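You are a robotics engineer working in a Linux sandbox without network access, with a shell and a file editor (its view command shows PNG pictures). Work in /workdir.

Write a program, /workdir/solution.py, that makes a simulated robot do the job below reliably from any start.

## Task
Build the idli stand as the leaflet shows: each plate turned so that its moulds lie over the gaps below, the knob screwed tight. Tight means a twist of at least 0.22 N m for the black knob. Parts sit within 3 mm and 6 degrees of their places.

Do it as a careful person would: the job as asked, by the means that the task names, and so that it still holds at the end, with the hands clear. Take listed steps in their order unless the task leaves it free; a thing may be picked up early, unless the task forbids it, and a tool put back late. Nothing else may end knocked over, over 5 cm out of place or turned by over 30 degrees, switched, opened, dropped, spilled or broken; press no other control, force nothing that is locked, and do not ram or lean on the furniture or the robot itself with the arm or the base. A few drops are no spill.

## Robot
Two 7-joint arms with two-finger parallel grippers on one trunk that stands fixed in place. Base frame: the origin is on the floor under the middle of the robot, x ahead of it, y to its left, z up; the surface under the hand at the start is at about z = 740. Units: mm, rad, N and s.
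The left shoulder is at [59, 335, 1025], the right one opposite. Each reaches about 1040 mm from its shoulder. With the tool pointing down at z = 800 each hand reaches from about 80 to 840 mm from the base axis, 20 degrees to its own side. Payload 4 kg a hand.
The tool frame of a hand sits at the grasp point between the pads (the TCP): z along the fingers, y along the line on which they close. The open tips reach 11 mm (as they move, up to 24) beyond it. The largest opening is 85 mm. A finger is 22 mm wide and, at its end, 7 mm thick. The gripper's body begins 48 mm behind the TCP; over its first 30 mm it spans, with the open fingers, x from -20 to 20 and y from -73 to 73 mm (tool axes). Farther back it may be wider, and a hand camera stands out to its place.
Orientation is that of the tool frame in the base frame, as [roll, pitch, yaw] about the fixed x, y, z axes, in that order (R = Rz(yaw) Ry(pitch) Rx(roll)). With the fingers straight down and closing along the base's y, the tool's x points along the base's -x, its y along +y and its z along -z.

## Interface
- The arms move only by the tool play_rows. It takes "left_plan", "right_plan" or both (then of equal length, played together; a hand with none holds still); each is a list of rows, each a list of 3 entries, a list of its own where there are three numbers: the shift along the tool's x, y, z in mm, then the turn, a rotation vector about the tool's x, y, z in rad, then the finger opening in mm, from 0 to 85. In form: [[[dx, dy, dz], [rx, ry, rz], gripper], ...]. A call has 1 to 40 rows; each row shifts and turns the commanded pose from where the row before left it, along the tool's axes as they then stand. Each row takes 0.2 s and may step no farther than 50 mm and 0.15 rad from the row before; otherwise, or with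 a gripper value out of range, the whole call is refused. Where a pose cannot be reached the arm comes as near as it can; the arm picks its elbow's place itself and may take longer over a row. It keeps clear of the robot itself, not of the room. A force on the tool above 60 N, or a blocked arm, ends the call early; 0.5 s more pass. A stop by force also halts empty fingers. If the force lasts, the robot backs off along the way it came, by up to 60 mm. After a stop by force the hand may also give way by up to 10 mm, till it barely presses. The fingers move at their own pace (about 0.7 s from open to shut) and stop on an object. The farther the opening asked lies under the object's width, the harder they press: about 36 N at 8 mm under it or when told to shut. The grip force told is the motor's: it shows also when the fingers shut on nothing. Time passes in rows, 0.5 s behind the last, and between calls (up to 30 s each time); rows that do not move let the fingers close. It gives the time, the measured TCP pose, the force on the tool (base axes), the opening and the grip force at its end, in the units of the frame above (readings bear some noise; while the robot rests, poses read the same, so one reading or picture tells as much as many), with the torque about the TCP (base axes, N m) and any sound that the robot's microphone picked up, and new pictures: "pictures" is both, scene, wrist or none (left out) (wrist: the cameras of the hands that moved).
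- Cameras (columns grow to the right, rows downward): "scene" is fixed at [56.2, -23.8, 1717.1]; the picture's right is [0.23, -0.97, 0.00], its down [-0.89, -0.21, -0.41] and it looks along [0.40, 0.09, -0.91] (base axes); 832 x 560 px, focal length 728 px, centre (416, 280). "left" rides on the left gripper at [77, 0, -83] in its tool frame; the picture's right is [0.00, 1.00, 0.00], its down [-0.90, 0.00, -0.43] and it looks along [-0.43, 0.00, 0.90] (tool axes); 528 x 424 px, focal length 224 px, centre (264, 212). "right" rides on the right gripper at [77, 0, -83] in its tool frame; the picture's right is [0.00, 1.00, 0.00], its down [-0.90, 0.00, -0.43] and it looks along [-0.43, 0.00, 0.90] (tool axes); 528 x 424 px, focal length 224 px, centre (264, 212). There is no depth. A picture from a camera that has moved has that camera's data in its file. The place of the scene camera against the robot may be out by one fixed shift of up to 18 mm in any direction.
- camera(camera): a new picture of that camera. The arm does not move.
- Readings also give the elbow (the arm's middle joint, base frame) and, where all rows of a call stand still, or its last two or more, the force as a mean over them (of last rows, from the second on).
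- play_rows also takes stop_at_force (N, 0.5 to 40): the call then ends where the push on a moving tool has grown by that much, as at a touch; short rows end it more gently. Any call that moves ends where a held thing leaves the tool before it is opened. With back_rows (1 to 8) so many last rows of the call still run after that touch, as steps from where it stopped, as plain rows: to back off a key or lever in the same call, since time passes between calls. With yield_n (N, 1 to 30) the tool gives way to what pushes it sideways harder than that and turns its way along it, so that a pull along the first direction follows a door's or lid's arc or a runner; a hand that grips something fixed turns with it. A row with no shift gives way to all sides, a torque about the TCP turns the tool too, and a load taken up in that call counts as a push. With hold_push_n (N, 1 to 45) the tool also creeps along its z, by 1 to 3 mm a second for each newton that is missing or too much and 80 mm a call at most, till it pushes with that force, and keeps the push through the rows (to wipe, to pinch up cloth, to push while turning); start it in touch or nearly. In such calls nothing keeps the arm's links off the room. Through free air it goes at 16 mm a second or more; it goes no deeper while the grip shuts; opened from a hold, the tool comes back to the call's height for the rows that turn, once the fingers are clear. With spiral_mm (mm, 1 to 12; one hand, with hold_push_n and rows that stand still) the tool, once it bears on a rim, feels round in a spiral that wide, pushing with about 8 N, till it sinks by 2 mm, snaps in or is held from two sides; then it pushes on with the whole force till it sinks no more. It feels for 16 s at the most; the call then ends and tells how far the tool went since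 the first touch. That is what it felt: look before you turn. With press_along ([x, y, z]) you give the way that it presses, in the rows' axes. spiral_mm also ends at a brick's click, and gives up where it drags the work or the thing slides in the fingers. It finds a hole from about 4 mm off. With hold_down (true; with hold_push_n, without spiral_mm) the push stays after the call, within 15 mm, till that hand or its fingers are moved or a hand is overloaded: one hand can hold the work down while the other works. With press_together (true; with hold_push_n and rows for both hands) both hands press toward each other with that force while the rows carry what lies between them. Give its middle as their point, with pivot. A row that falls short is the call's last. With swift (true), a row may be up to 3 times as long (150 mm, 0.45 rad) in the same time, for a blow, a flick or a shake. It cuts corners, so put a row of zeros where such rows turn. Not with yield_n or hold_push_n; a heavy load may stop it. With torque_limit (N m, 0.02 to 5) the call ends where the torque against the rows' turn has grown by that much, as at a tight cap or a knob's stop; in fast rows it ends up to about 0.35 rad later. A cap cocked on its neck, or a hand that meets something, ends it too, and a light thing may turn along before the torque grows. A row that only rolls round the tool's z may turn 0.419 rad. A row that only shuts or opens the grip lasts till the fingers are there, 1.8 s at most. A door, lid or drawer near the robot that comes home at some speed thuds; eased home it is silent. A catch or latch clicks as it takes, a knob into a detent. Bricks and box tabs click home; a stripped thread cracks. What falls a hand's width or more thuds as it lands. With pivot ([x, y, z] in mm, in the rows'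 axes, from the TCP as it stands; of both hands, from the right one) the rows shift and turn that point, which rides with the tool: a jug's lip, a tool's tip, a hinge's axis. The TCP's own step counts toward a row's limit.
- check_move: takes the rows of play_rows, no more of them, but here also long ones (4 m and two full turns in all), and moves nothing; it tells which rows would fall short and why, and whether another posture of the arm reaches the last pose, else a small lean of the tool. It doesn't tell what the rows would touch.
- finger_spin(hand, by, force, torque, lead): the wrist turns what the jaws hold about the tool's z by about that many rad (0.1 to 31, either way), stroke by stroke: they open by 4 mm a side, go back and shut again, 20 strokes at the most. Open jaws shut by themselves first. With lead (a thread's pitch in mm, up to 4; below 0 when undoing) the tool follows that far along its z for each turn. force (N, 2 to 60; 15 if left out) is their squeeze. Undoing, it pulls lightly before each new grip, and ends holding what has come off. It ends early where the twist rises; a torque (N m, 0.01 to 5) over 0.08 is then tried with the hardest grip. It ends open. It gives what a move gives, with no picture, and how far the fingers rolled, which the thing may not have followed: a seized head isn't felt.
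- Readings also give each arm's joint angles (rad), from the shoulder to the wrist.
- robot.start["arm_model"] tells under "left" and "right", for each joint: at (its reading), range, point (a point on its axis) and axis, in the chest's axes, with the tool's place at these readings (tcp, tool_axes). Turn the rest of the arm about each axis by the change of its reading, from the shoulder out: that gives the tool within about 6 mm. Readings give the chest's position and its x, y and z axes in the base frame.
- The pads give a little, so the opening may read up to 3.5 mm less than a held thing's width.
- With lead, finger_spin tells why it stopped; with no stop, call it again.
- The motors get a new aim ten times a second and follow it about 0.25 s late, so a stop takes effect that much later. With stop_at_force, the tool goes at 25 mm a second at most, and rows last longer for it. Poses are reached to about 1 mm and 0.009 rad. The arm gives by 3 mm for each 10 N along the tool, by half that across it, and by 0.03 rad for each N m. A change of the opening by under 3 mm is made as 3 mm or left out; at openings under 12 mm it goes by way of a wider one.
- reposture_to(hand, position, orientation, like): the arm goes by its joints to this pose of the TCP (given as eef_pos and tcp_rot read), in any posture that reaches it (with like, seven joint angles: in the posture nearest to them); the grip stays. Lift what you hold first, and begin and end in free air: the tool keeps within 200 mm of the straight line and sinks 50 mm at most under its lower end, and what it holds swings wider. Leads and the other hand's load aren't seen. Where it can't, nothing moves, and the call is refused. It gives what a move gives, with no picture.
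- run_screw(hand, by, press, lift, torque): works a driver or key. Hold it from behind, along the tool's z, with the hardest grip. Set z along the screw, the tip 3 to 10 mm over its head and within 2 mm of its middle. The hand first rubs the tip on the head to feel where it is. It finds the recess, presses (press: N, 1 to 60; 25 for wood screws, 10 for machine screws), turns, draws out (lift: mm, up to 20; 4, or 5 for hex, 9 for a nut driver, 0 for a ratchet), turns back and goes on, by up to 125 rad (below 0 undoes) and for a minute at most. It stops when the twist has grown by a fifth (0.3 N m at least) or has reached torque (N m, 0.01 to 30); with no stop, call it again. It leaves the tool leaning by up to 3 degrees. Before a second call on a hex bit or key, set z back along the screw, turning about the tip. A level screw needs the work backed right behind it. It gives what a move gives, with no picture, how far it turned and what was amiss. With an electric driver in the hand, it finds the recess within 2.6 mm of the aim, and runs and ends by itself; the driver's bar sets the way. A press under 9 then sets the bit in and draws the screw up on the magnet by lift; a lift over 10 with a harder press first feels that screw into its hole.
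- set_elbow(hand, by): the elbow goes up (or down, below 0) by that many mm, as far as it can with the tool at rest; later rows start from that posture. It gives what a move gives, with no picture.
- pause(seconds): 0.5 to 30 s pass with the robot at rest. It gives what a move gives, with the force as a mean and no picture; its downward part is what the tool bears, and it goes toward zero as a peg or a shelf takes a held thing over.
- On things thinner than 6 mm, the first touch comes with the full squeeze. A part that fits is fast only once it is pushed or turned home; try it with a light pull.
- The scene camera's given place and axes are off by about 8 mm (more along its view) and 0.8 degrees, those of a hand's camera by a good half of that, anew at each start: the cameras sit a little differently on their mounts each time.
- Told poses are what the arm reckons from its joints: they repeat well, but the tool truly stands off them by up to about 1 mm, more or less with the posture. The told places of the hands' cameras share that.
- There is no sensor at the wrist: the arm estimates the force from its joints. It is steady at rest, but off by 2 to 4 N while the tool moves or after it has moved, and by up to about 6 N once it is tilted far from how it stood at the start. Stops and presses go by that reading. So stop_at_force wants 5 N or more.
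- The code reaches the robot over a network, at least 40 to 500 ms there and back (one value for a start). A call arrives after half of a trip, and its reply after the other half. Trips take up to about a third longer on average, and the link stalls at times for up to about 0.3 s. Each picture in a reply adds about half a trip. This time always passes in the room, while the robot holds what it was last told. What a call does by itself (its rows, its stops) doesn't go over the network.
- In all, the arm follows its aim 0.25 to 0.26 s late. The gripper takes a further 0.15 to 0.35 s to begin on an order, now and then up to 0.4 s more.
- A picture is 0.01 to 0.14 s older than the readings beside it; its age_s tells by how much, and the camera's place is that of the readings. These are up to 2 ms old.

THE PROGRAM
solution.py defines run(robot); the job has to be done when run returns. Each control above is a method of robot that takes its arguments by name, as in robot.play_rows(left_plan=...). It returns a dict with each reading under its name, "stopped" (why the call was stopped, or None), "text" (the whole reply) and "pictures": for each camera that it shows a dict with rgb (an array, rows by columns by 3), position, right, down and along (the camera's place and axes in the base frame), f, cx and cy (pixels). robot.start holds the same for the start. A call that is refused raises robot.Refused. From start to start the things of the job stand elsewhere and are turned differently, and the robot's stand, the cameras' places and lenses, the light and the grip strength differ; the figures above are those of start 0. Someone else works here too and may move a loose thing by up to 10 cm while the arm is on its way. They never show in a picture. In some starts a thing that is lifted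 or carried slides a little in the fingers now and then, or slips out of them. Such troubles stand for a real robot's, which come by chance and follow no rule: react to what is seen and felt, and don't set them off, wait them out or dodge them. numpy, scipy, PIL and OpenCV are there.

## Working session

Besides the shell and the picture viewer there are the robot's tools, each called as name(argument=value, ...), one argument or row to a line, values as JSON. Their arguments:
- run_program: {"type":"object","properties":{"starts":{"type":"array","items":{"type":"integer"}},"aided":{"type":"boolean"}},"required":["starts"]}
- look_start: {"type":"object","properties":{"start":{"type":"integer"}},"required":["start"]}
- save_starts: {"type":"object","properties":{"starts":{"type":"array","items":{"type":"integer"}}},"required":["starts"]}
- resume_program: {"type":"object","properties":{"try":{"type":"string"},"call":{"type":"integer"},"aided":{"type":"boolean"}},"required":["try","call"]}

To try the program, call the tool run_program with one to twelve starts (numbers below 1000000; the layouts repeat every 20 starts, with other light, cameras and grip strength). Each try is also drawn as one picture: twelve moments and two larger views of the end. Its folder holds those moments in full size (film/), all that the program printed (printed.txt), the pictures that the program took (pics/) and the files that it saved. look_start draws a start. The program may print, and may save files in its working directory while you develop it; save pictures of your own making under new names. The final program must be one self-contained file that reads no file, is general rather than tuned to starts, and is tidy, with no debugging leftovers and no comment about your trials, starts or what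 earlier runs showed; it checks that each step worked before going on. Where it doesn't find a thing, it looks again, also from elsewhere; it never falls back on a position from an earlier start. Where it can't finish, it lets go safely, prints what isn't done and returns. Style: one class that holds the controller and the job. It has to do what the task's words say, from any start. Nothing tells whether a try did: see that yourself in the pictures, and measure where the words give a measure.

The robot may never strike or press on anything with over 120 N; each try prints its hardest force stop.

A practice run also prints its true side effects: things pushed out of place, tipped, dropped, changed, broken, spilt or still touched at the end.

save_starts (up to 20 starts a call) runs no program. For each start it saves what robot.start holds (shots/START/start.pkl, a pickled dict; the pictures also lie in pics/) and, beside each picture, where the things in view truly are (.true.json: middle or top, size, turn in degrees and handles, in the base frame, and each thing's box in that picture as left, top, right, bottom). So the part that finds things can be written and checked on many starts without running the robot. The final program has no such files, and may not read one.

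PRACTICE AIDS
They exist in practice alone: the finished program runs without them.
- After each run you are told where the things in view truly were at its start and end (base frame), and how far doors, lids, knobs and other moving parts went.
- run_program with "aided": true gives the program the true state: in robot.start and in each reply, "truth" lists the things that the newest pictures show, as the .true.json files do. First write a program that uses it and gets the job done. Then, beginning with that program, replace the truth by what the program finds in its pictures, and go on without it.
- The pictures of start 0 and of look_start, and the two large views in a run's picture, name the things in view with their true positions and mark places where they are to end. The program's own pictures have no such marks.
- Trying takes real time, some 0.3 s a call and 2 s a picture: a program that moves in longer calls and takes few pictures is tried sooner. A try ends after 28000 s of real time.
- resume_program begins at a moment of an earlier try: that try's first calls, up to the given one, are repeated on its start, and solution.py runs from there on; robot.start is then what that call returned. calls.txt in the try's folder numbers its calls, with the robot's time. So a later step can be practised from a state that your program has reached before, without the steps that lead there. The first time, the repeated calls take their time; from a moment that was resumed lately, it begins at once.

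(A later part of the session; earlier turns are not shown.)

```bash
cd /workdir/dev; cat p_vis.py
```

```text
# ----------------------------------------------------------------------------------------- parts

LIGHT, TINT = 0, 1
LOWER, FACE, UPPER, FLANK = -1, 0, 1, 2


def arc(radius, height, channel, sign, count, side=FACE, centre=(0, 0, 0), lobe=0.0):
    """A level circle on a part, as rows: point, outward way, channel, sign of the outward slope, side."""
    angles = np.arange(count) * 2 * np.pi / count
    points = centre + heading(angles) * (radius + lobe * np.cos(8 * angles))[:, None] + [0, 0, height]
    return np.c_[points, heading(angles), np.tile([channel, sign, side], (count, 1))]


def drum(radius, bottom, top, channel, sign, count, lobe=0.0):
    """The rows that make up a cylinder's silhouette, from whichever side it is seen."""
    flanks = [arc(radius, height, channel, sign, 32, FLANK) for height in np.arange(bottom + 3, top - 2, 2.0)]
    return np.vstack([arc(radius, top, channel, sign, count, UPPER, lobe=lobe),
                      arc(radius, bottom, channel, sign, count, LOWER, lobe=lobe), *flanks])


def plate_outline():
    quarters = np.arange(4) * np.pi / 2
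    moulds = [arc(28.2, 14.3, LIGHT, 0, 40, centre=45.8 * heading(turn)) for turn in quarters]
    holes = [arc(2.0, 14.3, LIGHT, 0, 8, centre=radius * heading(turn + np.pi / 4 + aside))
             for turn in quarters for radius, aside in ((59.8, 0), (68.8, -0.11), (68.8, 0.11))]
    return np.vstack([arc(79.5, 17.5, TINT, -1, 120), *moulds, *holes])


# top: the level of the face seen from above; period: the turn that leaves it alike; width: where it is
# gripped; tips: the fingertips' height in that grip; under: the level that it rests on when on the rod;
# falls: the ways it may lie after a fall, as its tilt and its underside's height; match: how well its
# outline must fit a picture to tell it from other things.
PARTS = {
    "foot": SimpleNamespace(radius=60, height=12, top=5, period=0, falls=(), match=0.67,
                            outline=arc(60, 5, TINT, -1, 120)),
    "plate": SimpleNamespace(radius=80, height=24.6, top=17, period=np.pi / 2, width=22, tips=14, under=12.4,
                             falls=((0.08, 4), (0.18, 9), (0.3, 15), (0.43, 22), (0.57, 32), (0.72, 42), (0.88, 53)),
                             match=0.75, outline=plate_outline()),
    "sleeve": SimpleNamespace(radius=9, height=22, top=22, period=0, width=18, tips=4, under=0,
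                              falls=((np.pi / 2, 9),), match=0.7,
                              outline=np.vstack([arc(4.7, 22, LIGHT, 1, 48), drum(9, 0, 22, LIGHT, 0, 32),
                                                 drum(9, 0, 22, TINT, -1, 32)])),
    "washer": SimpleNamespace(radius=13, height=5, top=4, period=0, width=26, tips=-1.5, under=0, falls=(), match=0.7,
                              outline=np.vstack([arc(5.2, 5, TINT, 1, 24), drum(13, 0, 5, TINT, -1, 48)])),
    "knob": SimpleNamespace(radius=17, height=31, top=28, period=np.pi / 4, width=34, tips=12, under=0, falls=(),
                            match=0.8, outline=drum(16.2, 17, 30, LIGHT, 1, 64, lobe=0.8)),
}

# ---------------------------------------------------------------------------------------- vision

FINGER_ROW = 248
MAP_STEP = 1.5
MAP = np.stack(np.meshgrid(np.arange(130, 900, MAP_STEP), np.arange(-600, 600, MAP_STEP), indexing="ij"), -1)
RESTING = (5, 5, 0, 0.2, 0, 0)  # how far a place may give in a fit: x, y, z, yaw, along and across its tilt
LEVEL = (5, 5, 2, 0.2, 0, 0)
LYING = (5, 5, 0, 0, 0, 0.2)
LOOSE = (5, 5, 5, 0.2, 0.1, 0.1)


def make_view(picture):
    """A picture with its camera and with the slopes of its brightness and of its tint."""
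    rgb = picture["rgb"].astype(np.float32)
    light = cv2.GaussianBlur(rgb @ np.float32([0.5, 0.35, 0.15]), (0, 0), 0.7) / 3.0
    tint = cv2.GaussianBlur(rgb @ np.float32([0.7, -1.0, 0.3]), (0, 0), 1.2)
    return SimpleNamespace(rgb=rgb, slopes=np.dstack([*np.gradient(light)[::-1], *np.gradient(tint)[::-1]]),
                           position=np.array(picture["position"], float), f=picture["f"],
                           axes=np.column_stack([picture["right"], picture["down"], picture["along"]]),
                           centre=np.array([picture["cx"], picture["cy"]]) - 0.5)


def remounted(view, mount):
    """The view with its camera shifted and turned by the mount's error."""
    return SimpleNamespace(**{**vars(view), "position": view.position + view.axes @ mount[:3],
                              "axes": view.axes @ Rotation.from_rotvec(mount[3:]).as_matrix()})


def project(view, points):
    local = (points - view.position) @ view.axes
    return view.centre + view.f * local[..., :2] / np.maximum(local[..., 2:], 1.0)


def sample(image, pixels):
    if not pixels.size:
        return np.zeros(pixels.shape[:2] + image.shape[2:])
    return cv2.remap(image, pixels.astype(np.float32), None, cv2.INTER_CUBIC)


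def placed(points, place):
    """Points of a part in the room.  Its place is [x, y, z of its underside, yaw, tilt about x, about y]."""
    turn = Rotation.from_rotvec([place[4], place[5], 0]) * Rotation.from_rotvec([0, 0, place[3]])
    return points @ turn.as_matrix().T + place[:3]


def place_from(origin, turn):
    """The place of a part whose axes are the columns of a matrix."""
    about = np.cross([0, 0, 1], turn[:, 2])
    tilt = about * np.arccos(min(turn[2, 2], 1)) / max(np.linalg.norm(about), 1e-9)
    upright = Rotation.from_rotvec(-tilt).as_matrix() @ turn
    return np.r_[origin, np.arctan2(upright[1, 0], upright[0, 0]), tilt[:2]]


def axis_of(place):
    return placed([0, 0, 1], place) - place[:3]


def askew(place):
    return np.linalg.norm(place[4:]) > 0.05


def outline_in(view, kind, place):
    """The rows of a part's outline that a view should show, and their outward ways in the picture."""
    rows = PARTS[kind].outline
    points, side = placed(rows[:, :3], place), rows[:, 8]
    outward, axis = placed(rows[:, 3:6], place) - place[:3], axis_of(place)
    sight, pixels = points - view.position, project(view, points)
    along = np.where(side[:, None] == FLANK, axis, np.cross(axis, outward))
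    ways = (project(view, points + 0.1 * along) - pixels)[:, ::-1] * [-1, 1]
    ways *= np.sign((ways * (project(view, points + outward) - pixels)).sum(1, keepdims=True))
    facing = (outward * sight).sum(1) / np.linalg.norm(np.cross(sight, axis), axis=1)
    inside = (np.abs(pixels - view.centre) < view.centre - 3).all(1)
    ring_shown = np.where(side == FACE, 1, side * facing) * (sight @ axis) < 0
    shown = np.where(side == FLANK, np.abs(facing) < 0.1, ring_shown)
    shown &= inside & (inside.mean() > 0.25)
    return rows[shown], ways[shown] / np.maximum(np.linalg.norm(ways[shown], axis=1, keepdims=True), 1e-9)


def edge_slopes(view, rows, ways, pixels):
    """The slope across the outline, and the whole slope, at several pixels for each of its rows."""
    slopes = sample(view.slopes, pixels)
    slopes = np.where(rows[:, 6:7] == LIGHT, slopes[..., :2], slopes[..., 2:])
    across = (slopes * ways).sum(-1)
    return np.where(rows[:, 7] == 0, np.abs(across), across * rows[:, 7]), np.linalg.norm(slopes, axis=-1)


def outline_match(view, kind, place, shifts=np.zeros((1, 3))):
    """How well the picture's edges follow the outline, up to 1, for each shift of the place."""
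    rows, ways = outline_in(view, kind, place)
    if not len(rows):
        return np.zeros(len(shifts))
    across, whole = edge_slopes(view, rows, ways, project(view, placed(rows[:, :3], place) + shifts[:, None]))
    agreed = across * np.abs(across) / (whole ** 2 + 1)
    return np.where(rows[:, 7] == 0, 1.5 * agreed - 0.5 * whole ** 2 / (whole ** 2 + 1), agreed).mean(1)


def nearest_edges(view, kind, place, reach):
    """For the outline's points: the strongest edge across it within so many pixels."""
    rows, ways = outline_in(view, kind, place)
    steps = np.linspace(-reach, reach, 41)
    pixels = project(view, placed(rows[:, :3], place)) + steps[:, None, None] * ways
    across, whole = edge_slopes(view, rows, ways, pixels)
    best = across.argmax(0), np.arange(len(rows))
    good = (best[0] % 40 > 0) & (across[best] > np.maximum(0.7, 0.8 * whole[best]))
    return rows[good, :3], ways[good], pixels[best][good]


def edge_misses(view, edges, place):
    points, ways, pixels = edges
    return ((project(view, placed(points, place)) - pixels) * ways).sum(1)


def refine(views, kind, place, slack):
    """Fit a place to the edges near its outline, as far as the slack lets it give."""
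    start, moves = place, np.diag(slack)[np.asarray(slack) > 0]
    way = np.arctan2(place[5], place[4])
    moves[:, 4:] = moves[:, 4:] @ heading(way + np.array([0, np.pi / 2]))[:, :2]
    step = np.zeros(len(moves))
    for pixels in (2.5, 2.0, 1.5):
        edges = [nearest_edges(view, kind, place, pixels) for view in views]
        step = least_squares(lambda x: np.concatenate([0.4 * x] + [edge_misses(view, found, start + x @ moves)
                                                                   for view, found in zip(views, edges)]),
                             step, loss="soft_l1", f_scale=0.3).x
        place = start + step @ moves
    return place


def grid(reach, step):
    steps = np.linspace(-reach, reach, 2 * int(min(reach / step, 40)) + 1)
    return np.stack(np.meshgrid(steps, steps, 0), -1).reshape(-1, 3)


def locate(view, kind, guess, reach, slack=RESTING, sure=0.4):
    """Look for a part's outline within reach of a guessed place.  Gives its place, or None."""
    part, place = PARTS[kind], np.array(guess, float)
    for span in (reach, 3.0):
        shifts = grid(span, 0.75)
        place[:3] += shifts[outline_match(view, kind, place, shifts).argmax()]
        if part.period:
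            turned = place + np.outer(np.linspace(-0.5, 0.5, 61) * part.period, np.eye(6)[3])
            place = max(turned, key=lambda option: outline_match(view, kind, option)[0])
    if outline_match(view, kind, place)[0] <= 0:
        return None
    place = refine([view], kind, place, slack)
    return place if outline_match(view, kind, place)[0] >= sure else None


def drop_of(view, kind, place):
    """How far under a place the view shows the part, or None if it does not show it."""
    drops = np.arange(-8, 12, 0.5)
    match = outline_match(view, kind, place, np.outer(drops, [0, 0, -1]))
    return drops[match.argmax()] if match.max() > 0.22 else None


def on_level(view, point, level):
    """Where the view's ray through a point crosses a height."""
    return view.position + (point - view.position) * (level - view.position[2]) / (point[2] - view.position[2])


def locate_fallen(view, kind, point, table):
    """The places in which a tilted part may lie, about where the view shows a point."""
    part, slack, tried = PARTS[kind], LOOSE if kind == "plate" else LYING, []
    shifts = grid(0.3 * part.radius + 4, 0.02 * part.radius + 0.7)
    for tilt, height in part.falls:
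        for way in np.linspace(0, 2 * np.pi, int(6 + 18 * tilt), endpoint=False):
            place = np.r_[0, 0, table + height, 0, tilt * heading(way)[:2]]
            middle = placed([0, 0, 0.6 * part.height], place)
            place[:3] += on_level(view, point, middle[2]) - middle
            match = outline_match(view, kind, place, shifts)
            tried.append((-match.max(), place + np.r_[shifts[match.argmax()], 0, 0, 0]))
    places = [place for _, place in sorted(tried, key=lambda entry: entry[0])[:6]]
    for sure in (0.2, 0.4):
        places = [locate(view, kind, place, 4, slack, sure) for place in places if place is not None]
    return places


def fit_mount(views, places):
    """The mount's error and the plate's place that explain several views of one plate, and the pixel error."""
    edges = [nearest_edges(view, "plate", near, 1.5) for view, near in zip(views, places)]
    x = np.r_[np.zeros(6), places[0][:4]]

    def misses(x):
        seen = [edge_misses(remounted(view, x[:6]), found, np.r_[x[6:], 0, 0]) for view, found in zip(views, edges)]
        return np.concatenate([*seen, x[:6] * [0.1, 0.1, 0.1, 50, 50, 50]])

    fit = least_squares(misses, x, x_scale="jac", loss="soft_l1", f_scale=0.3)
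    return fit.x[:6], np.r_[fit.x[6:], 0, 0], np.median(np.abs(fit.fun))


def from_above(view, level):
    """The view laid onto the map at a height: how unlike the green table it is, its log brightness, where it holds."""
    logs = np.log(cv2.GaussianBlur(view.rgb, (0, 0), 0.6) + 8)
    green = logs @ np.float32([-0.7, 1.0, -0.3])
    foreign = (np.percentile(green[:FINGER_ROW], 65) - green) / 0.14
    pixels = project(view, np.dstack([MAP, np.full(MAP.shape[:2], level)]))
    shown = (pixels > 1).all(-1) & (pixels < [green.shape[1] - 2, FINGER_ROW]).all(-1)
    return sample(foreign, pixels), sample(logs[..., 1], pixels), shown


def ring_mean(image, inner, outer):
    steps = np.arange(-(outer // MAP_STEP), outer // MAP_STEP + 1) * MAP_STEP
    radius = np.hypot(*np.meshgrid(steps, steps))
    kernel = ((radius >= inner) & (radius <= outer)).astype(np.float32)
    return cv2.filter2D(image.astype(np.float32), -1, kernel / kernel.sum())


def likeness(view, kind, table, upright):
    """A map of how much each spot looks like such a part lying on the table, up to 1."""
    part = PARTS[kind]
    foreign, light, shown = from_above(view, table + part.top)
    red, radius = foreign > 2.5, part.radius
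    solid = np.clip(foreign, 0, 1) * (red == (kind == "washer"))
    around = radius + 4, radius + 11
    score = (np.minimum(ring_mean(solid, radius * 0.5, radius * 0.7), ring_mean(solid, radius * 0.72, radius * 0.93))
             - ring_mean(np.clip(2 * foreign - 0.3, 0, 1), *around))
    if kind == "sleeve" and upright:
        score = np.minimum(score + 0.2, 2.5 * (ring_mean(light, 5.5, 8) - ring_mean(light, 0, 2.5)))
    if kind == "knob":
        score = np.minimum(score, 4 * (ring_mean(light, *around) - ring_mean(light, 0, radius)))
    return score * (ring_mean(shown, *around) > 0.9)


def likely_spots(views, kind, table, known, upright):
    """Views, and points in them that look like such a part and are on no known one; the likeliest first."""
    part, level, spots = PARTS[kind], table + PARTS[kind].top, []
    for view in views:
        score = likeness(view, kind, table, upright)
        for other, place in known:
            middle = on_level(view, placed([0, 0, PARTS[other].top], place), level)
            score[np.linalg.norm(MAP - middle[:2], axis=-1) < PARTS[other].radius + 5 - 0.6 * part.radius] = 0
        while score.max() > (0.45 if upright else 0.2):
            spot = MAP.reshape(-1, 2)[score.argmax()]
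            spots.append((score.max(), view, np.r_[spot, level]))
            score[np.linalg.norm(MAP - spot, axis=-1) < 1.5 * part.radius] = 0
    return [spot[1:] for spot in sorted(spots, key=lambda spot: -spot[0])]


def add_best(found, kind, rated, least):
    """Add the best rated places to those found, but no part twice."""
    for rating, place in sorted(rated, key=lambda entry: -entry[0]):
        apart = all(np.linalg.norm((place - other)[:2]) > 0.6 * PARTS[kind].radius + 12 for other in found)
        if rating > least and apart:
            found.append(place)


def upright_parts(views, kind, table, known, most):
    """Places at which one of the views shows such a part standing on the table, each with its match."""
    seen = [(view, locate(view, kind, np.r_[point[:2], table, 0, 0, 0], 5))
            for view, point in likely_spots(views, kind, table, known, True)[:most]]
    return [(outline_match(view, kind, place)[0], place) for view, place in seen if place is not None]


def find_parts(views, kind, table, count, known, thorough):
    """The places of up to so many parts of a kind on the table, apart from the known kinds and places.

    A thorough search also finds parts that are tilted or not clearly seen, if the views agree on them.
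    """
    found = [place for other, place in known if other == kind]
    first = len(found)
    seen = upright_parts(views, kind, table, known, 30)
    add_best(found, kind, seen, PARTS[kind].match)
    if thorough and len(found) < first + count:
        places = [place for _, place in seen]
        for view, point in likely_spots(views, kind, table, known + [(kind, place) for place in found], False)[:12]:
            places += [place for place in locate_fallen(view, kind, point, table) if place is not None]
        agreed = [np.mean([outline_match(view, kind, place, grid(2, 1)).max() for view in views]) for place in places]
        add_best(found, kind, zip(agreed, places), 0.33)
    return found[first:first + count]


def rough_mount(views, table):
    """The mount's error along a camera's view, judged by the size in which it shows the plates."""
    def match(mount):
        seen = upright_parts([remounted(view, mount) for view in views], "plate", table, [], 3)
        return max([0.7] + [rating for rating, _ in seen])

    return max(np.outer(sorted(np.arange(-28, 29, 4), key=abs), np.eye(6)[2]), key=match)


def map_table(views, table, known):
    """How far each spot is from all that is not bare table, and points on the things that are not known.

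    These are taken to rise steeply from their edges, as a leaflet does.
    """
    maps = [from_above(view, table + 10) for view in views]
    bare = np.any([shown & (cv2.blur(foreign, (3, 3)) < 0.4) for foreign, _, shown in maps], axis=0)
    other = np.maximum.accumulate(bare, axis=0) & ~bare
    for place, radius in known:
        other &= np.linalg.norm(MAP - place[:2], axis=-1) > radius + 25
    inside = MAP_STEP * ndimage.distance_transform_edt(ndimage.binary_opening(other, iterations=2))
    tops = np.dstack([MAP, table + np.minimum(45 + 2.7 * inside, 270)])
    return MAP_STEP * ndimage.distance_transform_edt(bare), tops[::8, ::8][inside[::8, ::8] > 0]
```

```bash
cd /workdir/dev; sed -n 1,345p p_job.py
```

```text
def holding_point(kind, lean):
    """Where the middle of a held part's underside lies in the tool frame."""
    part, side = PARTS[kind], np.sign(lean)
    lowest_corner = np.array([PAD_HALF * side, 0, tip_reach(part.width)])
    return lowest_corner + tool_axes(0, lean).T @ [(2.0 if kind == "washer" else 4.0) * side, 0, -part.tips]


def fitting_yaw(kind, place, yaw):
    """The yaw nearest to the given one at which the pads lie flat on the part."""
    if askew(place):
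        axis = axis_of(place)
        off, allowed = wrap(np.arctan2(axis[1], axis[0]) - yaw, np.pi), 0.04 / np.hypot(axis[0], axis[1])
        return yaw + off - np.clip(off, -allowed, allowed)
    if PARTS[kind].period:
        return yaw + wrap(place[3] + PARTS[kind].period / 2 - np.pi / 8 - yaw, np.pi / 4)
    return yaw


def grasp_pose(kind, place, yaw, lean, table):
    """The pose in which a part is gripped, such that the hand has this lean once the part is upright."""
    axis = axis_of(place)
    pitch = lean + np.arctan2(-axis @ heading(yaw), axis[2])
    pose = pose_for(place[:3], holding_point(kind, lean), yaw, pitch)
    if askew(place):
        under = tip_reach(PARTS[kind].width) * np.cos(pitch) + PAD_HALF * abs(np.sin(pitch))
        pose[2] = max(pose[2], table + under + 1)
    return pose


class IdliStand:
    """The controller and the job."""

    def __init__(self, robot):
        self.robot = robot
        self.state = robot.start
        self.models = {hand: self.arm_model(hand) for hand in HANDS}
        self.opening = {hand: 85.0 for hand in HANDS}
        self.aim = {hand: np.zeros(5) for hand in HANDS}
        self.aim_axes, self.parked_arm = {}, {}
        for hand in HANDS:
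            self.adopt_pose(hand)
        self.mount = {hand: np.zeros(6) for hand in HANDS}
        self.working = None  # the hand that is not parked
        self.table = 740.0
        self.loose, self.room, self.clutter = {}, None, None
        self.surveys = 0
        self.to_do = list(STEPS)
        self.top = None  # the place of the foot, later of the uppermost plate
        self.seat = PARTS["foot"].height  # the height over the table that the next part comes to rest on
        self.held = None

    # ------------------------------------------------------------------------------------ motion

    def arm_model(self, hand):
        told, chest = self.state["arm_model"][hand], np.array(self.state["chest position"])
        axis = np.array(told["axis"])
        return SimpleNamespace(at=np.array(told["at"]), range=np.array(told["range"]),
                               point=np.array(told["point"]) + chest, tcp=np.array(told["tcp"]) + chest,
                               axis=axis / np.linalg.norm(axis, axis=1)[:, None], tool=np.array(told["tool_axes"]).T)

    def measured(self, hand):
        return (np.array(self.state[hand + "_eef_pos"], float),
                Rotation.from_euler("xyz", self.state[hand + "_tcp_rot"]).as_matrix())

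    def point_of(self, hand, in_hand):
        tcp, axes = self.measured(hand)
        return tcp + axes @ in_hand

    def joints(self, hand):
        return np.array(self.state[hand + "_joint angles"], float)

    def adopt_pose(self, hand):
        """Take the measured pose for the commanded one."""
        tcp, axes = self.measured(hand)
        yaw = np.arctan2(-axes[0, 1], axes[1, 1])
        yaw = self.aim[hand][3] + wrap(yaw - self.aim[hand][3])
        self.aim[hand], self.aim_axes[hand] = np.r_[tcp, yaw, np.arctan2(-axes[2, 0], -axes[2, 2])], axes

    def rows_through(self, hand, poses, step):
        """The rows that lead through the poses, and the pose after each row."""
        rows, passed = [], []
        here, axes = self.aim[hand], self.aim_axes[hand]
        for pose in poses:
            start, change = here, pose - here
            count = int(max(np.linalg.norm(change[:3]) / step, np.linalg.norm(change[3:]) / 0.125)) + 1
            for share in np.linspace(0, 1, count + 1)[1:]:
                there = start + share * change
                goal = tool_axes(there[3], there[4])
                rows.append([(axes.T @ (there - here)[:3]).tolist(),
                             Rotation.from_matrix(axes.T @ goal).as_rotvec().tolist(), float(self.opening[hand])])
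                passed.append(there)
                here, axes = there, goal
        return rows, passed

    def move(self, hand, *poses, step=40.0, **options):
        """Go through the poses in straight lines.  False if the arm was stopped or fell short."""
        rows, passed = self.rows_through(hand, poses, step)
        for first in range(0, len(rows), 40):
            self.state = self.robot.play_rows(**{hand + "_plan": rows[first:first + 40]}, **options)
            self.aim[hand] = passed[first:first + 40][-1]
            self.aim_axes[hand] = tool_axes(*self.aim[hand][3:])
            if self.state["stopped"] or "out of reach" in self.state["text"]:
                self.adopt_pose(hand)
                return False
        return True

    def shift_by(self, hand, shift, **options):
        return self.move(hand, self.aim[hand] + np.r_[shift, 0, 0], **options)

    def bring(self, hand, in_hand, point, **options):
        """Bring a point of the tool to a point nearby, and work off what the arm lags."""
        for gain in (1.0, 0.8, 0.6):
            miss = point - self.point_of(hand, in_hand)
            if np.abs(miss).max() < 0.6:
                break
            if not self.shift_by(hand, gain * miss, **options):
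                return False
        self.aim[hand] = np.r_[self.measured(hand)[0], self.aim[hand][3:]]
        return True

    def above(self, pose):
        return raised(pose, max(self.table + TRAVEL - pose[2], 0))

    def rise(self, hand):
        """Go straight up till the hand, and what it holds, is above the rod."""
        short = self.table + TRAVEL - self.aim[hand][2]
        return short < 5 or self.shift_by(hand, [0, 0, short], step=25)

    def travel(self, hand, pose):
        """Go to a pose by way of the free air above the rod."""
        return self.rise(hand) and self.move(hand, self.above(pose), pose)

    def grip(self, hand, opening):
        self.opening[hand] = float(opening)
        self.state = self.robot.play_rows(**{hand + "_plan": [[[0, 0, 0], [0, 0, 0], float(opening)]]})

    def holds(self, hand, kind):
        return -4 < self.state[hand + "_finger_gap"] - PARTS[kind].width < 4

    def park(self, hand):
        """Take the hand out of the way, and give its arm an easy posture there."""
        pose = PARKED * [1, SIDE[hand], 1, SIDE[hand], 1]
        self.rise(hand)
        self.opening[hand] = 85.0
        self.move(hand, pose)
        orientation = Rotation.from_matrix(tool_axes(*pose[3:])).as_euler("xyz")
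        with suppress(self.robot.Refused):
            self.state = self.robot.reposture_to(hand=hand, position=pose[:3].tolist(),
                                                 orientation=orientation.tolist(), like=EASY_POSTURE.tolist())
            self.aim[hand] = pose
            self.adopt_pose(hand)
        tcp, _, places, _ = arm_chain(self.models[hand], self.joints(hand)[None])
        self.parked_arm[hand] = arm_points(tcp, places)[0]
        self.working = None

    def use(self, hand):
        if self.working not in (None, hand):
            self.park(self.working)
        self.working = hand

    def strains(self, hand, paths):
        paths = np.array([[self.aim[hand], *path] for path in paths])
        return arm_follow(self.models[hand], self.joints(hand), paths, self.parked_arm[HANDS[hand == "left"]])[1]

    # ----------------------------------------------------------------------------------- looking

    def look(self, hand):
        self.state = self.robot.pause(seconds=0.5)
        return remounted(make_view(self.robot.camera(camera=hand)["pictures"][hand]), self.mount[hand])

    def top_kind(self):
        return "foot" if self.to_do.count("plate") == STEPS.count("plate") else "plate"

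    def see_stand(self, view):
        """Measure where the stand is, by its foot or its uppermost plate."""
        for reach in (8, 120):
            seen = locate(view, self.top_kind(), self.top, reach, LEVEL if self.top_kind() == "plate" else RESTING)
            if seen is not None:
                self.top = np.r_[seen[:2], self.top[2], seen[3:]]
                return True
        return False

    def read_table(self, views, thorough):
        """Find the stand, the parts that are still to go on, and the other things.  True if none is missing."""
        if self.top_kind() == "foot":
            stands = find_parts(views, "foot", self.table, 1, [], thorough)
            self.top = stands[0] if stands else self.top
        else:
            stands = any(self.see_stand(view) for view in views)
        if self.top is None:
            return False
        known = [(self.top_kind(), self.top - [0, 0, down, 0, 0, 0])
                 for down in np.arange(0, self.top[2] - self.table + 10, 34)]
        for kind in ("plate", "knob", "washer", "sleeve"):
            count = self.to_do.count(kind)
            self.loose[kind] = find_parts(views, kind, self.table, count, known, thorough) if count else []
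            known += [(kind, place) for place in self.loose[kind]]
        spots = [(place, PARTS[kind].radius) for kind, place in known]
        self.room, self.clutter = map_table(views, self.table, spots + [(self.top, 120)])
        return stands and all(len(places) == self.to_do.count(kind) for kind, places in self.loose.items())

    def overview(self, hand, spots):
        """Views of the table from high over the spots."""
        self.use(hand)
        self.opening[hand] = 85.0
        views = []
        for x, y, yaw in spots:
            self.travel(hand, np.array([x, SIDE[hand] * y, self.table + 310, SIDE[hand] * yaw, 0]))
            views.append(self.look(hand))
        return views

    def survey(self):
        """Look over the table with both hands, and from further places if something is missing."""
        self.surveys += 1
        if self.surveys > SURVEYS:
            raise RuntimeError("too many attempts have failed")
        views = []
        for spots, thorough in zip(SURVEY_SPOTS, (False, True)):
            for hand in sorted(HANDS, key=lambda name: name != self.working):
                views += self.overview(hand, spots)
            if self.read_table(views, thorough):
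                return
        if self.top is None:
            raise RuntimeError("the foot is nowhere to be seen")
        if self.to_do and not self.loose[self.to_do[0]]:
            raise RuntimeError("the next %s is nowhere to be seen" % self.to_do[0])

    def calibrate(self, hand):
        """Find how the hand's camera sits on its mount, from several views of a plate.  Gives the table's height."""
        for _ in range(3):
            if not self.loose["plate"]:
                break
            things = self.obstacles()
            tours = [[pose_for(place[:3] + [0, 0, height], [0, 0, 20], SIDE[hand] * yaw, lean)
                      for yaw, lean, height in CALIBRATION_VIEWS] for place in self.loose["plate"]]
            tours = [[pose if clearance(pose, 85, things) > 20 else raised(pose, 100) for pose in tour]
                     for tour in tours]
            best = int(self.strains(hand, tours).argmin())
            self.use(hand)
            self.opening[hand] = 85.0
            self.travel(hand, tours[best][0])
            views, places, guess = [], [], self.loose["plate"][best]
            for pose in tours[best]:
                self.move(hand, pose)
                view = self.look(hand)
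                seen = locate(view, "plate", guess, 20, LOOSE)
                if seen is not None:
                    guess = np.r_[guess[:3], seen[3], 0, 0]
                    views.append(view)
                    places.append(seen)
            if len(views) >= len(CALIBRATION_VIEWS) - 1:
                mount, place, error = fit_mount(views, places)
                if error < 0.45:
                    self.mount[hand] = self.mount[hand] + mount
                    return place[2]
            self.survey()
        raise RuntimeError("the %s camera could not be calibrated" % hand)

    # ---------------------------------------------------------------------------------- planning

    def obstacles(self, but=None, finished=False):
        """Points on all that the hand must not touch, with the stand as it is or as it will be when finished."""
        part = PARTS["plate" if finished else self.top_kind()]
        height = self.table + STACK if finished else self.top[2] + part.top + 1
        points = [self.clutter, column(self.top, 4, self.table, self.table + ROD),
                  column(self.top, part.radius, self.table, height)]
        for kind, places in self.loose.items():
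            shape = column([0, 0], PARTS[kind].radius, 0, PARTS[kind].top + 3)
            points += [placed(shape, place) for place in places if place is not but]
        return np.vstack(points)

    def options(self, hand, kind, listed, goals, finished):
        """The ways in which a hand has room to take a part to one of the goals.

        A goal is a point for the part's underside, and the yaw that a plate must have there or None.
        """
        part, things = PARTS[kind], self.obstacles(listed, finished)
        grips = [(listed, lean) for lean in LEANS]
        if kind == "sleeve" and askew(listed):
            other_end = np.r_[placed([0, 0, part.height], listed), 0, -listed[4:]]
            grips = [(place, lean) for place in (listed, other_end) for lean in RIGHTING_LEANS]

        def room_at(pose):
            return min(clearance(raised(pose, up), part.width + OPEN_BY, things) for up in (0, 35, 80, 140, 200))

        for place, lean in grips:
            end_rooms = {}
            for yaw in np.unique(fitting_yaw(kind, place, SIDE[hand] * GRASP_YAWS).round(6)):
                grasp = grasp_pose(kind, place, yaw, lean, self.table)
                room = room_at(grasp) if -0.95 < grasp[4] < 0.78 else 0
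                for index, (point, turned) in enumerate(goals if room > (12 if finished else 3) else []):
                    yaws = SIDE[hand] * PLACE_YAWS
                    if turned is not None:
                        yaws = np.unique((yaws + wrap(yaw + turned - place[3] - yaws, part.period)).round(3))
                    for end_yaw in yaws:
                        end = pose_for(point, holding_point(kind, lean), end_yaw, lean)
                        if (index, end_yaw) not in end_rooms:
                            end_rooms[index, end_yaw] = room_at(end)
                        if end_rooms[index, end_yaw] > 5:
                            yield SimpleNamespace(hand=hand, kind=kind, listed=listed, place=place, point=point,
                                                  lean=lean, grasp=grasp, end=end, room=room)

    def plan(self, kind, places, goals, finished=False):
        """The easiest way to take one of the parts to one of the goals; None if there is none."""
        best, least = None, np.inf
        for hand in HANDS:
            options = [option for place in places for option in self.options(hand, kind, place, goals, finished)]
            paths = [[self.above(option.grasp), option.grasp, self.above(option.grasp), self.above(option.end),
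                      option.end] for option in options]
            for option, strain in zip(options, self.strains(hand, paths) if options else []):
                from_stand = np.linalg.norm((option.place - self.top)[:2]) - PARTS[kind].radius
                cost = (2 * strain ** 2 + 0.5 * abs(option.lean) + 0.05 * abs(option.end[3] - option.grasp[3])
                        + 2.5 / option.room + 0.1 * (hand != self.working) + min(from_stand, 130) / 40)
                if strain < 1 and cost < least:
                    best, least = option, cost
        return best

    def hemmed_in(self, kind, place):
        """Whether a small part would be hard to take beside the finished stack of plates."""
        over_rod = np.r_[self.top[:2], self.table + ROD], None
        return (kind != "plate" and np.linalg.norm((place - self.top)[:2]) < 170
                and self.plan(kind, [place], [over_rod], finished=True) is None)

    def seat_for(self, kind):
        """The goal on the rod for the next part."""
        level = self.table + self.seat - PARTS[kind].under + (THREAD if kind == "knob" else 0)
        turned = self.top[3] + PLATE_TURN if kind == self.top_kind() else None
        return np.r_[self.top[:2], level], turned

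    def free_spots(self, kind):
        """A few places on the bare table, clear of the stand, that both arms reach well."""
        spots, room = MAP[::10, ::10].reshape(-1, 2), self.room[::10, ::10].ravel()
        for other, places in self.loose.items():
            for place in places:
                room = np.minimum(room, np.linalg.norm(spots - place[:2], axis=1) - PARTS[other].radius)
        room = (room - PARTS[kind].radius) * (np.linalg.norm(spots - self.top[:2], axis=1) > 180)
        costs = np.linalg.norm(spots - [430, 0], axis=1) + 12 * np.maximum(40 - room, 0)
        costs[room < 10] = np.inf
        goals = []
        while len(goals) < 3 and np.isfinite(costs.min()):
            spot = spots[costs.argmin()]
            goals.append((np.r_[spot, self.table], None))
            costs[np.linalg.norm(spots - spot, axis=1) < 60] = np.inf
```

```bash
cd /workdir/dev; sed -n 346,700p p_job.py; cat p_dbg.py
```

```text
        return goals

    # ---------------------------------------------------------------------------------- handling

    def pick(self, plan):
        """Take the part, looking at it on the way down.  False if it is not there, moves or is missed."""
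        hand, kind, part = plan.hand, plan.kind, PARTS[plan.kind]
        self.use(hand)
        self.opening[hand] = part.width + OPEN_BY
        place, views = plan.place, []
        slack = LOOSE if kind == "plate" else LYING if askew(place) else RESTING
        for height in (110, part.height - part.tips + 10, 0):
            pose = grasp_pose(kind, place, fitting_yaw(kind, place, plan.grasp[3]), plan.lean, self.table)
            if not views:
                arrived = self.travel(hand, raised(pose, height))
            elif height:
                arrived = self.move(hand, raised(pose, height), step=25)
            else:
                in_hand = (place[:3] - pose[:3]) @ tool_axes(*pose[3:])
                arrived = (self.move(hand, raised(pose, 4), step=5, stop_at_force=7)
                           and self.bring(hand, in_hand, place[:3], step=2, stop_at_force=7))
            views.append(self.look(hand))
            seen = locate(views[-1], kind, place, 10, slack, sure=0.3)
            if not arrived or seen is None or (len(views) > 1 and np.linalg.norm((seen - place)[:2]) > 4):
                return False
            place = refine(views, kind, seen, LEVEL if len(views) > 1 and slack is RESTING else slack)
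        self.grip(hand, 0)
        seen = locate(self.look(hand), kind, place, 4, slack, sure=0.25)
        if seen is None or not self.holds(hand, kind):
            self.grip(hand, part.width + OPEN_BY)
            return False
        self.loose[kind] = [other for other in self.loose[kind] if other is not plan.listed]
        self.held = SimpleNamespace(hand=hand, kind=kind, lean=plan.lean, origin=seen, origin_yaw=pose[3])
        self.note_hold(seen)
        return True

    def note_hold(self, place):
        """Keep where the held part is against the tool."""
        tcp, axes = self.measured(self.held.hand)
        self.held.point = axes.T @ (place[:3] - tcp)
        self.held.axes = axes.T @ placed(np.eye(3), np.r_[0, 0, 0, place[3:]]).T

    def held_place(self):
        tcp, axes = self.measured(self.held.hand)
        return place_from(tcp + axes @ self.held.point, axes @ self.held.axes)

    def lift(self):
        """Lift the held part above the rod, drawing a plate out from under the others first."""
        away = (self.held.origin - self.top)[:2]
        out = 170 - np.linalg.norm(away)
        if self.held.kind == "plate" and out > 0:
            self.shift_by(self.held.hand, np.r_[away / np.linalg.norm(away), 0.6] * min(out, 50), step=10)
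        return self.rise(self.held.hand) and self.holds(self.held.hand, self.held.kind)

    def check_hold(self, view, allowed):
        """Measure the part's place in the fingers anew.  False if it is gone, askew or has slid more than allowed."""
        kind, place = self.held.kind, self.held_place()
        slid = drop_of(view, kind, place)
        if slid is None or not self.holds(self.held.hand, kind):
            return False
        place[2] -= slid if slid > 3 or kind == "plate" else 0
        if kind == "plate":
            place = locate(view, kind, place, 4, LOOSE, sure=0.25)
            if place is None:
                return False
        self.note_hold(place)
        return slid <= allowed and not askew(place)

    def lower(self, level, step):
        """Lower the held part's underside to a level.  False if it meets something on the way."""
        drop = self.held_place()[2] - level
        return drop <= 0 or self.shift_by(self.held.hand, [0, 0, -drop], step=step, stop_at_force=6)

    def let_go(self):
        self.grip(self.held.hand, PARTS[self.held.kind].width + OPEN_BY)
        hand, self.held = self.held.hand, None
        self.rise(hand)

    def put_down(self, point, yaw):
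        """Set the held part upright on the table.  False if it is lost or does not get down there."""
        held, down = self.held, False
        if self.holds(held.hand, held.kind):
            self.travel(held.hand, pose_for(point + [0, 0, 40], held.point, yaw, held.lean))
        if self.holds(held.hand, held.kind):
            down = self.lower(self.table + 9, 5) and not self.lower(self.table - 9, 1)
            self.loose[held.kind].append(np.r_[point[:2], self.table, self.held_place()[3], 0, 0])
        self.let_go()
        return down

    def put_back(self):
        self.put_down(np.r_[self.held.origin[:2], self.table], self.held.origin_yaw)

    def move_aside(self, kind, places):
        """Try to set one of the parts upright at a free place.  False if no hand can get at it."""
        plan = self.plan(kind, places, self.free_spots(kind))
        if plan is None:
            return False
        done = self.pick(plan)
        if done:
            self.lift()
            done = self.put_down(plan.point, plan.end[3])
        if not done:
            self.survey()
        return True

    def tidy(self, before_plate):
        """Stand up the parts that have fallen, and move away those that a plate would hem in."""
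        for _ in range(TRIES):
            untidy = ((kind, place) for kind, places in self.loose.items() for place in places
                      if askew(place) or (before_plate and self.hemmed_in(kind, place)))
            if not any(self.move_aside(kind, [place]) for kind, place in untidy):
                return

    # ---------------------------------------------------------------------------------- building

    def line_up(self, plan):
        """Carry the held part to just above the rod, a plate turned as it must lie.  False if that fails."""
        hand, kind, held = plan.hand, plan.kind, self.held
        tip, yaw = self.table + ROD - PARTS[kind].under, plan.end[3]
        if not (self.lift() and self.check_hold(self.look(hand), 3 if kind == "plate" else 10)
                and self.travel(hand, pose_for(np.r_[self.top[:2], tip + 28], held.point, yaw, plan.lean))):
            return False
        view = self.look(hand)
        if not self.check_hold(view, 10) or not (kind == "plate" or self.see_stand(view)):
            return False
        turned = self.seat_for(kind)[1]
        if turned is not None:
            yaw += wrap(turned - self.held_place()[3], np.pi / 2)
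        return self.move(hand, pose_for(np.r_[self.top[:2], tip + 12], held.point, yaw, plan.lean))

    def thread(self):
        """Lead the held part down the rod till it is felt to rest on its seat.  False if it does not get there."""
        hand, kind = self.held.hand, self.held.kind
        tip, seat = self.table + ROD - PARTS[kind].under, self.seat_for(kind)[0]
        for peck in range(PECKS):
            over = np.r_[seat[:2], tip + 4] + 0.8 * np.sqrt(peck) * heading(2.4 * peck)
            self.bring(hand, self.held.point, over, step=5)
            if self.lower(max(tip - 20, seat[2] + 5), 2):
                for _ in range(3):
                    if self.lower(seat[2] + 5, 5):
                        break
                if self.lower(seat[2] - 12, 1):
                    return False
            height = self.held_place()[2] - seat[2]
            if not self.holds(hand, kind) or height < -7:
                return False
            if height < 1.5:
                return True
            self.shift_by(hand, [0, 0, tip + 4 - self.held_place()[2]], step=8)
        return False

    def settle_plate(self, plan, place):
        """See that the plate just put on has its moulds over the gaps below, and turn it if it has not."""
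        turned = None if self.to_do.count("plate") == STEPS.count("plate") - 1 else self.top[3] + PLATE_TURN
        self.top = np.r_[self.top[:2], plan.point[2], place[3], 0, 0]
        for _ in range(3):
            if not self.see_stand(self.look(plan.hand)):
                self.survey()
            off = 0 if turned is None else wrap(turned - self.top[3], np.pi / 2)
            if abs(off) < 0.06:
                return
            if self.pick(SimpleNamespace(**{**vars(plan), "place": self.top, "grasp": plan.end})):
                yaw = self.aim[plan.hand][3] + off
                self.move(plan.hand, pose_for(self.held_place()[:3], self.held.point, yaw, plan.lean))
                self.let_go()
        raise RuntimeError("a plate does not lie with its moulds over the gaps below")

    def put_on(self, plan):
        """Take a part and put it on the stand.  False if it did not get there."""
        kind, part = plan.kind, PARTS[plan.kind]
        if kind == "plate":
            self.use(plan.hand)
            self.travel(plan.hand, self.above(plan.end))
            if not self.see_stand(self.look(plan.hand)):
                return False
        if not self.pick(plan):
            return False
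        if not (self.line_up(plan) and self.thread()):
            self.put_back()
            return False
        place = self.held_place()
        self.let_go()
        self.to_do.pop(0)
        if kind != "knob":
            self.seat += part.height - part.under
        if kind == "plate":
            self.settle_plate(plan, place)
        return True

    def add(self, kind):
        """Put the next part on the stand, looking over the table again whenever that fails."""
        for _ in range(TRIES):
            if not self.loose[kind]:
                self.survey()
            self.tidy(before_plate=kind == "plate")
            plan = self.plan(kind, [place for place in self.loose[kind] if not askew(place)], [self.seat_for(kind)])
            if plan is not None:
                if self.put_on(plan):
                    return
                self.survey()
            elif self.working:
                self.park(self.working)
            elif not self.move_aside(kind, self.loose[kind]):
                raise RuntimeError("no hand can get at the " + kind)
        raise RuntimeError("the %s did not go onto the rod" % kind)

    # ---------------------------------------------------------------------------------- screwing

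    def plan_strokes(self):
        """The hand, its lean, its first yaw and the stroke with which the knob is best turned."""
        point, options = self.seat_for("knob")[0], []
        for hand in HANDS:
            for lean, stroke in STROKES:
                hold, yaws = holding_point("knob", lean), SIDE[hand] * np.arange(0.4, 4.0, 0.2) + stroke / 2
                paths = [[pose_for(point + [0, 0, up], hold, yaw - share * stroke, lean)
                          for up, share in ((45, 0), (0, 0), (0, 0.33), (0, 0.67), (0, 1))] for yaw in yaws]
                rooms = np.array([min(clearance(pose, 50, self.clutter) for pose in path) for path in paths])
                costs = (self.strains(hand, paths) + 5 / (rooms + 1) + abs(lean) + 0.03 * np.abs(yaws - stroke / 2)
                         + 0.1 * (hand != self.working))
                options += [SimpleNamespace(cost=cost, hand=hand, lean=lean, yaw=yaw, stroke=stroke, hold=hold,
                                            aside=np.zeros(2)) for cost, yaw in zip(costs, yaws)]
        return min(options, key=lambda option: option.cost)

    def open_round_knob(self, plan, height):
        """Bring the open hand to the start of a stroke, for a knob so high over its seat."""
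        point = np.r_[self.top[:2] + plan.aside, self.table + self.seat + height]
        self.move(plan.hand, pose_for(point, plan.hold, plan.yaw, plan.lean))
        before = self.top[:2]
        self.see_stand(self.look(plan.hand))
        # A hand that turns beside the rod's axis walks the stand along, by twice its error each half turn.
        plan.aside = np.clip(plan.aside - (self.top[:2] - before) / 2, -3, 3)
        self.bring(plan.hand, plan.hold, np.r_[self.top[:2] + plan.aside, point[2]])

    def take_knob(self, plan, height, push):
        """Grip the knob and push down on it by so much of the arm's give, so that the stand does not turn along."""
        hand = plan.hand
        self.open_round_knob(plan, height)
        self.grip(hand, 0)
        if not self.holds(hand, "knob"):
            raise RuntimeError("the knob is not on the rod")
        before = np.array(self.state[hand + "_ft_force"])
        self.shift_by(hand, [0, 0, -push], step=4)
        for _ in range(2):
            sideways = (self.state[hand + "_ft_force"] - before) * [1, 1, 0]
            if np.linalg.norm(sideways) > 3:
                self.shift_by(hand, 0.3 * sideways)

    def turn_knob(self, plan, by):
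        """Turn the hand clockwise about the knob.  Gives the twist that it then reads."""
        aim = self.aim[plan.hand]
        axis, turns = aim[:3] + self.aim_axes[plan.hand] @ plan.hold, np.linspace(0, by, int(by / 0.12) + 2)[1:]
        self.move(plan.hand, *[pose_for(axis, plan.hold, aim[3] - turn, aim[4]) for turn in turns])
        return self.state[plan.hand + "_ft_torque"][2]

    def release_knob(self, hand):
        self.shift_by(hand, self.measured(hand)[0] - self.aim[hand][:3], step=4)
        self.grip(hand, PARTS["knob"].width + OPEN_BY)

    def view_knob(self, plan):
        """Hover over the knob and look at it and the stand.  Gives its height over its seat, or None."""
        for _ in range(3):
            before = self.top
            self.use(plan.hand)
            self.opening[plan.hand] = PARTS["knob"].width + OPEN_BY
            self.travel(plan.hand, pose_for(self.seat_for("knob")[0] + [0, 0, 45], plan.hold, plan.yaw, plan.lean))
            view = self.look(plan.hand)
            if not self.see_stand(view):
                self.survey()
            elif np.linalg.norm((self.top - before)[:2]) < 10:
                drop = drop_of(view, "knob", np.r_[self.top[:2], self.table + self.seat, 0, 0, 0])
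                return None if drop is None else -drop
        raise RuntimeError("the stand is not seen")

    def tighten_knob(self, plan):
        """Turn the knob on in small steps till it is firm, or the grip has long done its most.  Gives the twist."""
        steps, most, strained = round(plan.stroke / KNOB_STEP), 0.0, 0.0
        self.open_round_knob(plan, 0)
        zero = np.mean([self.turn_knob(plan, KNOB_STEP) for _ in range(steps)])
        for _ in np.arange(0, 10 * np.pi, plan.stroke):
            self.take_knob(plan, 0, 19)
            twists = []
            while len(twists) < steps and most < FIRM:
                twists.append(self.turn_knob(plan, KNOB_STEP) - zero)
                most = max(most, sum(twists[-READINGS:]) / READINGS)
            self.release_knob(plan.hand)
            strained += plan.stroke * (np.mean(twists) > TIGHT / 2)
            if most >= FIRM or strained > 3.9 * np.pi:
                break
        return most

    def screw_knob(self):
        """Run the knob down to its seat in whole strokes, and tighten it."""
        plan = self.plan_strokes()
        self.view_knob(plan)
        for turns in np.arange(0, THREAD, plan.stroke / (2 * np.pi)):
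            self.take_knob(plan, THREAD - turns, 3)
            self.turn_knob(plan, plan.stroke)
            self.release_knob(plan.hand)
        twist = self.tighten_knob(plan)
        height = self.view_knob(plan)
        if twist < TIGHT:
            raise RuntimeError("the knob takes a twist of only %.2f N m" % twist)
        if height is not None and height > 4:
            raise RuntimeError("the knob is tight but not down on the washer")
        return twist

    # --------------------------------------------------------------------------------------- job

    def build(self):
        """Do the job.  Gives the twist with which the knob was tightened."""
        for hand in HANDS:
            self.park(hand)
        for hand in HANDS:
            self.mount[hand] = rough_mount(self.overview(hand, SURVEY_SPOTS[0]), self.table)
        self.survey()
        self.table = np.mean([self.calibrate(hand) for hand in HANDS[::-1]])
        self.survey()
        while self.to_do:
            self.add(self.to_do[0])
        return self.screw_knob()

    def run(self):
        try:
            print("The idli stand is built and its knob is tight, at about %.2f N m." % self.build())
        except (RuntimeError, self.robot.Refused) as trouble:
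            print("Not finished: %s.  Still to do: %s." % (trouble, ", ".join(self.to_do + ["tighten the knob"])))
            if self.held:
                self.put_back()
            elif self.working and not self.opening[self.working]:
                self.release_knob(self.working)
        if self.working:
            self.park(self.working)


def run(robot):
    IdliStand(robot).run()

# ---- development wrapper
import pickle as _pk, sys as _sys, time as _tm
class _Log:
    def __init__(s, robot):
        s._r = robot; s.Refused = robot.Refused; s.start = robot.start; s.log = [('start', {}, s._pack(robot.start), [])]
    def _pack(s, r):
        r = dict(r); r['pictures'] = {k: dict(v, rgb=cv2.imencode('.png', v['rgb'])[1].tobytes()) for k, v in (r.get('pictures') or {}).items()}
        return r
    def __getattr__(s, n):
        f = getattr(s._r, n)
        def call(**k):
            fr = _sys._getframe(1); st = []
            while fr and fr.f_code.co_name != 'run':
                if fr.f_code.co_name not in ('_w', '<genexpr>'): st.append(fr.f_code.co_name)
                fr = fr.f_back
            r = f(**k); s.log.append((n, k, s._pack(r), st[::-1])); return r
        return call
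def _spy(name, after, before=lambda s, *a, **k: None):
    old = getattr(IdliStand, name)
    def _w(s, *a, **k):
        b = before(s, *a, **k); r = old(s, *a, **k); t = after(s, r, b, *a, **k)
        if t is not None: print(name, *t)
        return r
    setattr(IdliStand, name, _w)
_r = lambda x, n=1: np.round(np.asarray(x, float), n).tolist()
_spy('calibrate', lambda s, r, b, h: (h, _r(r), _r(s.mount[h], 5)))
_spy('read_table', lambda s, r, b, v, th: (th, bool(r), None if s.top is None else _r(s.top[:2], 0), {k: [_r(p[:2], 0) + ([_r(p[2], 0), _r(np.linalg.norm(p[4:]), 2)] if askew(p) else []) for p in P] for k, P in s.loose.items()}))
_spy('pick', lambda s, r, b, p: (r, p.kind, p.hand, _r(p.place[:2], 0), p.lean, _r(p.grasp[3:], 2), _r(p.end[3], 2), _r(p.room), _r(s.held.origin, 3) if r else ''))
_spy('check_hold', lambda s, r, b, v, al: (r, s.held.kind, _r(s.held_place()[:3] - b[:3]), _r(s.held_place()[4:], 3)), lambda s, *a: s.held_place())
_spy('thread', lambda s, r, b: (r, s.held.kind, _r(s.held_place()[2] - s.seat_for(s.held.kind)[0][2]), 'pecks', sum(1 for l in s.robot.log[b:] if l[2].get('stopped')) - 1), lambda s: len(s.robot.log))
_spy('settle_plate', lambda s, r, b, *a: (_r(np.degrees(wrap(s.top[3] - b - np.pi / 4, np.pi / 2))) if s.to_do.count('plate') < 3 else 0.0,), lambda s, *a: s.top[3])
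_spy('put_down', lambda s, r, b, p, y: (r, _r(p, 0)))
_spy('turn_knob', lambda s, r, b, p, by: (_r(by, 2), r, s.state[p.hand + '_ft_force'][2], _r(s.top[:2], 1), _r(np.degrees(s.top[3]), 0), _r(p.aside)))
_spy('view_knob', lambda s, r, b, *a: (r, _r(s.top[:2], 0), _r(np.degrees(s.top[3]), 0)))
_run = run
def run(robot):
    w = _Log(robot)
    import builtins
    out = []; real = builtins.print
    def pr(*a):
        out.append('%d ' % (len(w.log) - 1) + ' '.join(map(str, a)))
    globals()['print'] = pr
    try: _run(w)
    finally:
        _pk.dump(w.log, open('log.pkl', 'wb')); open('notes.txt', 'w').write('\n'.join(out) + '\n'); real(out[-1])
```

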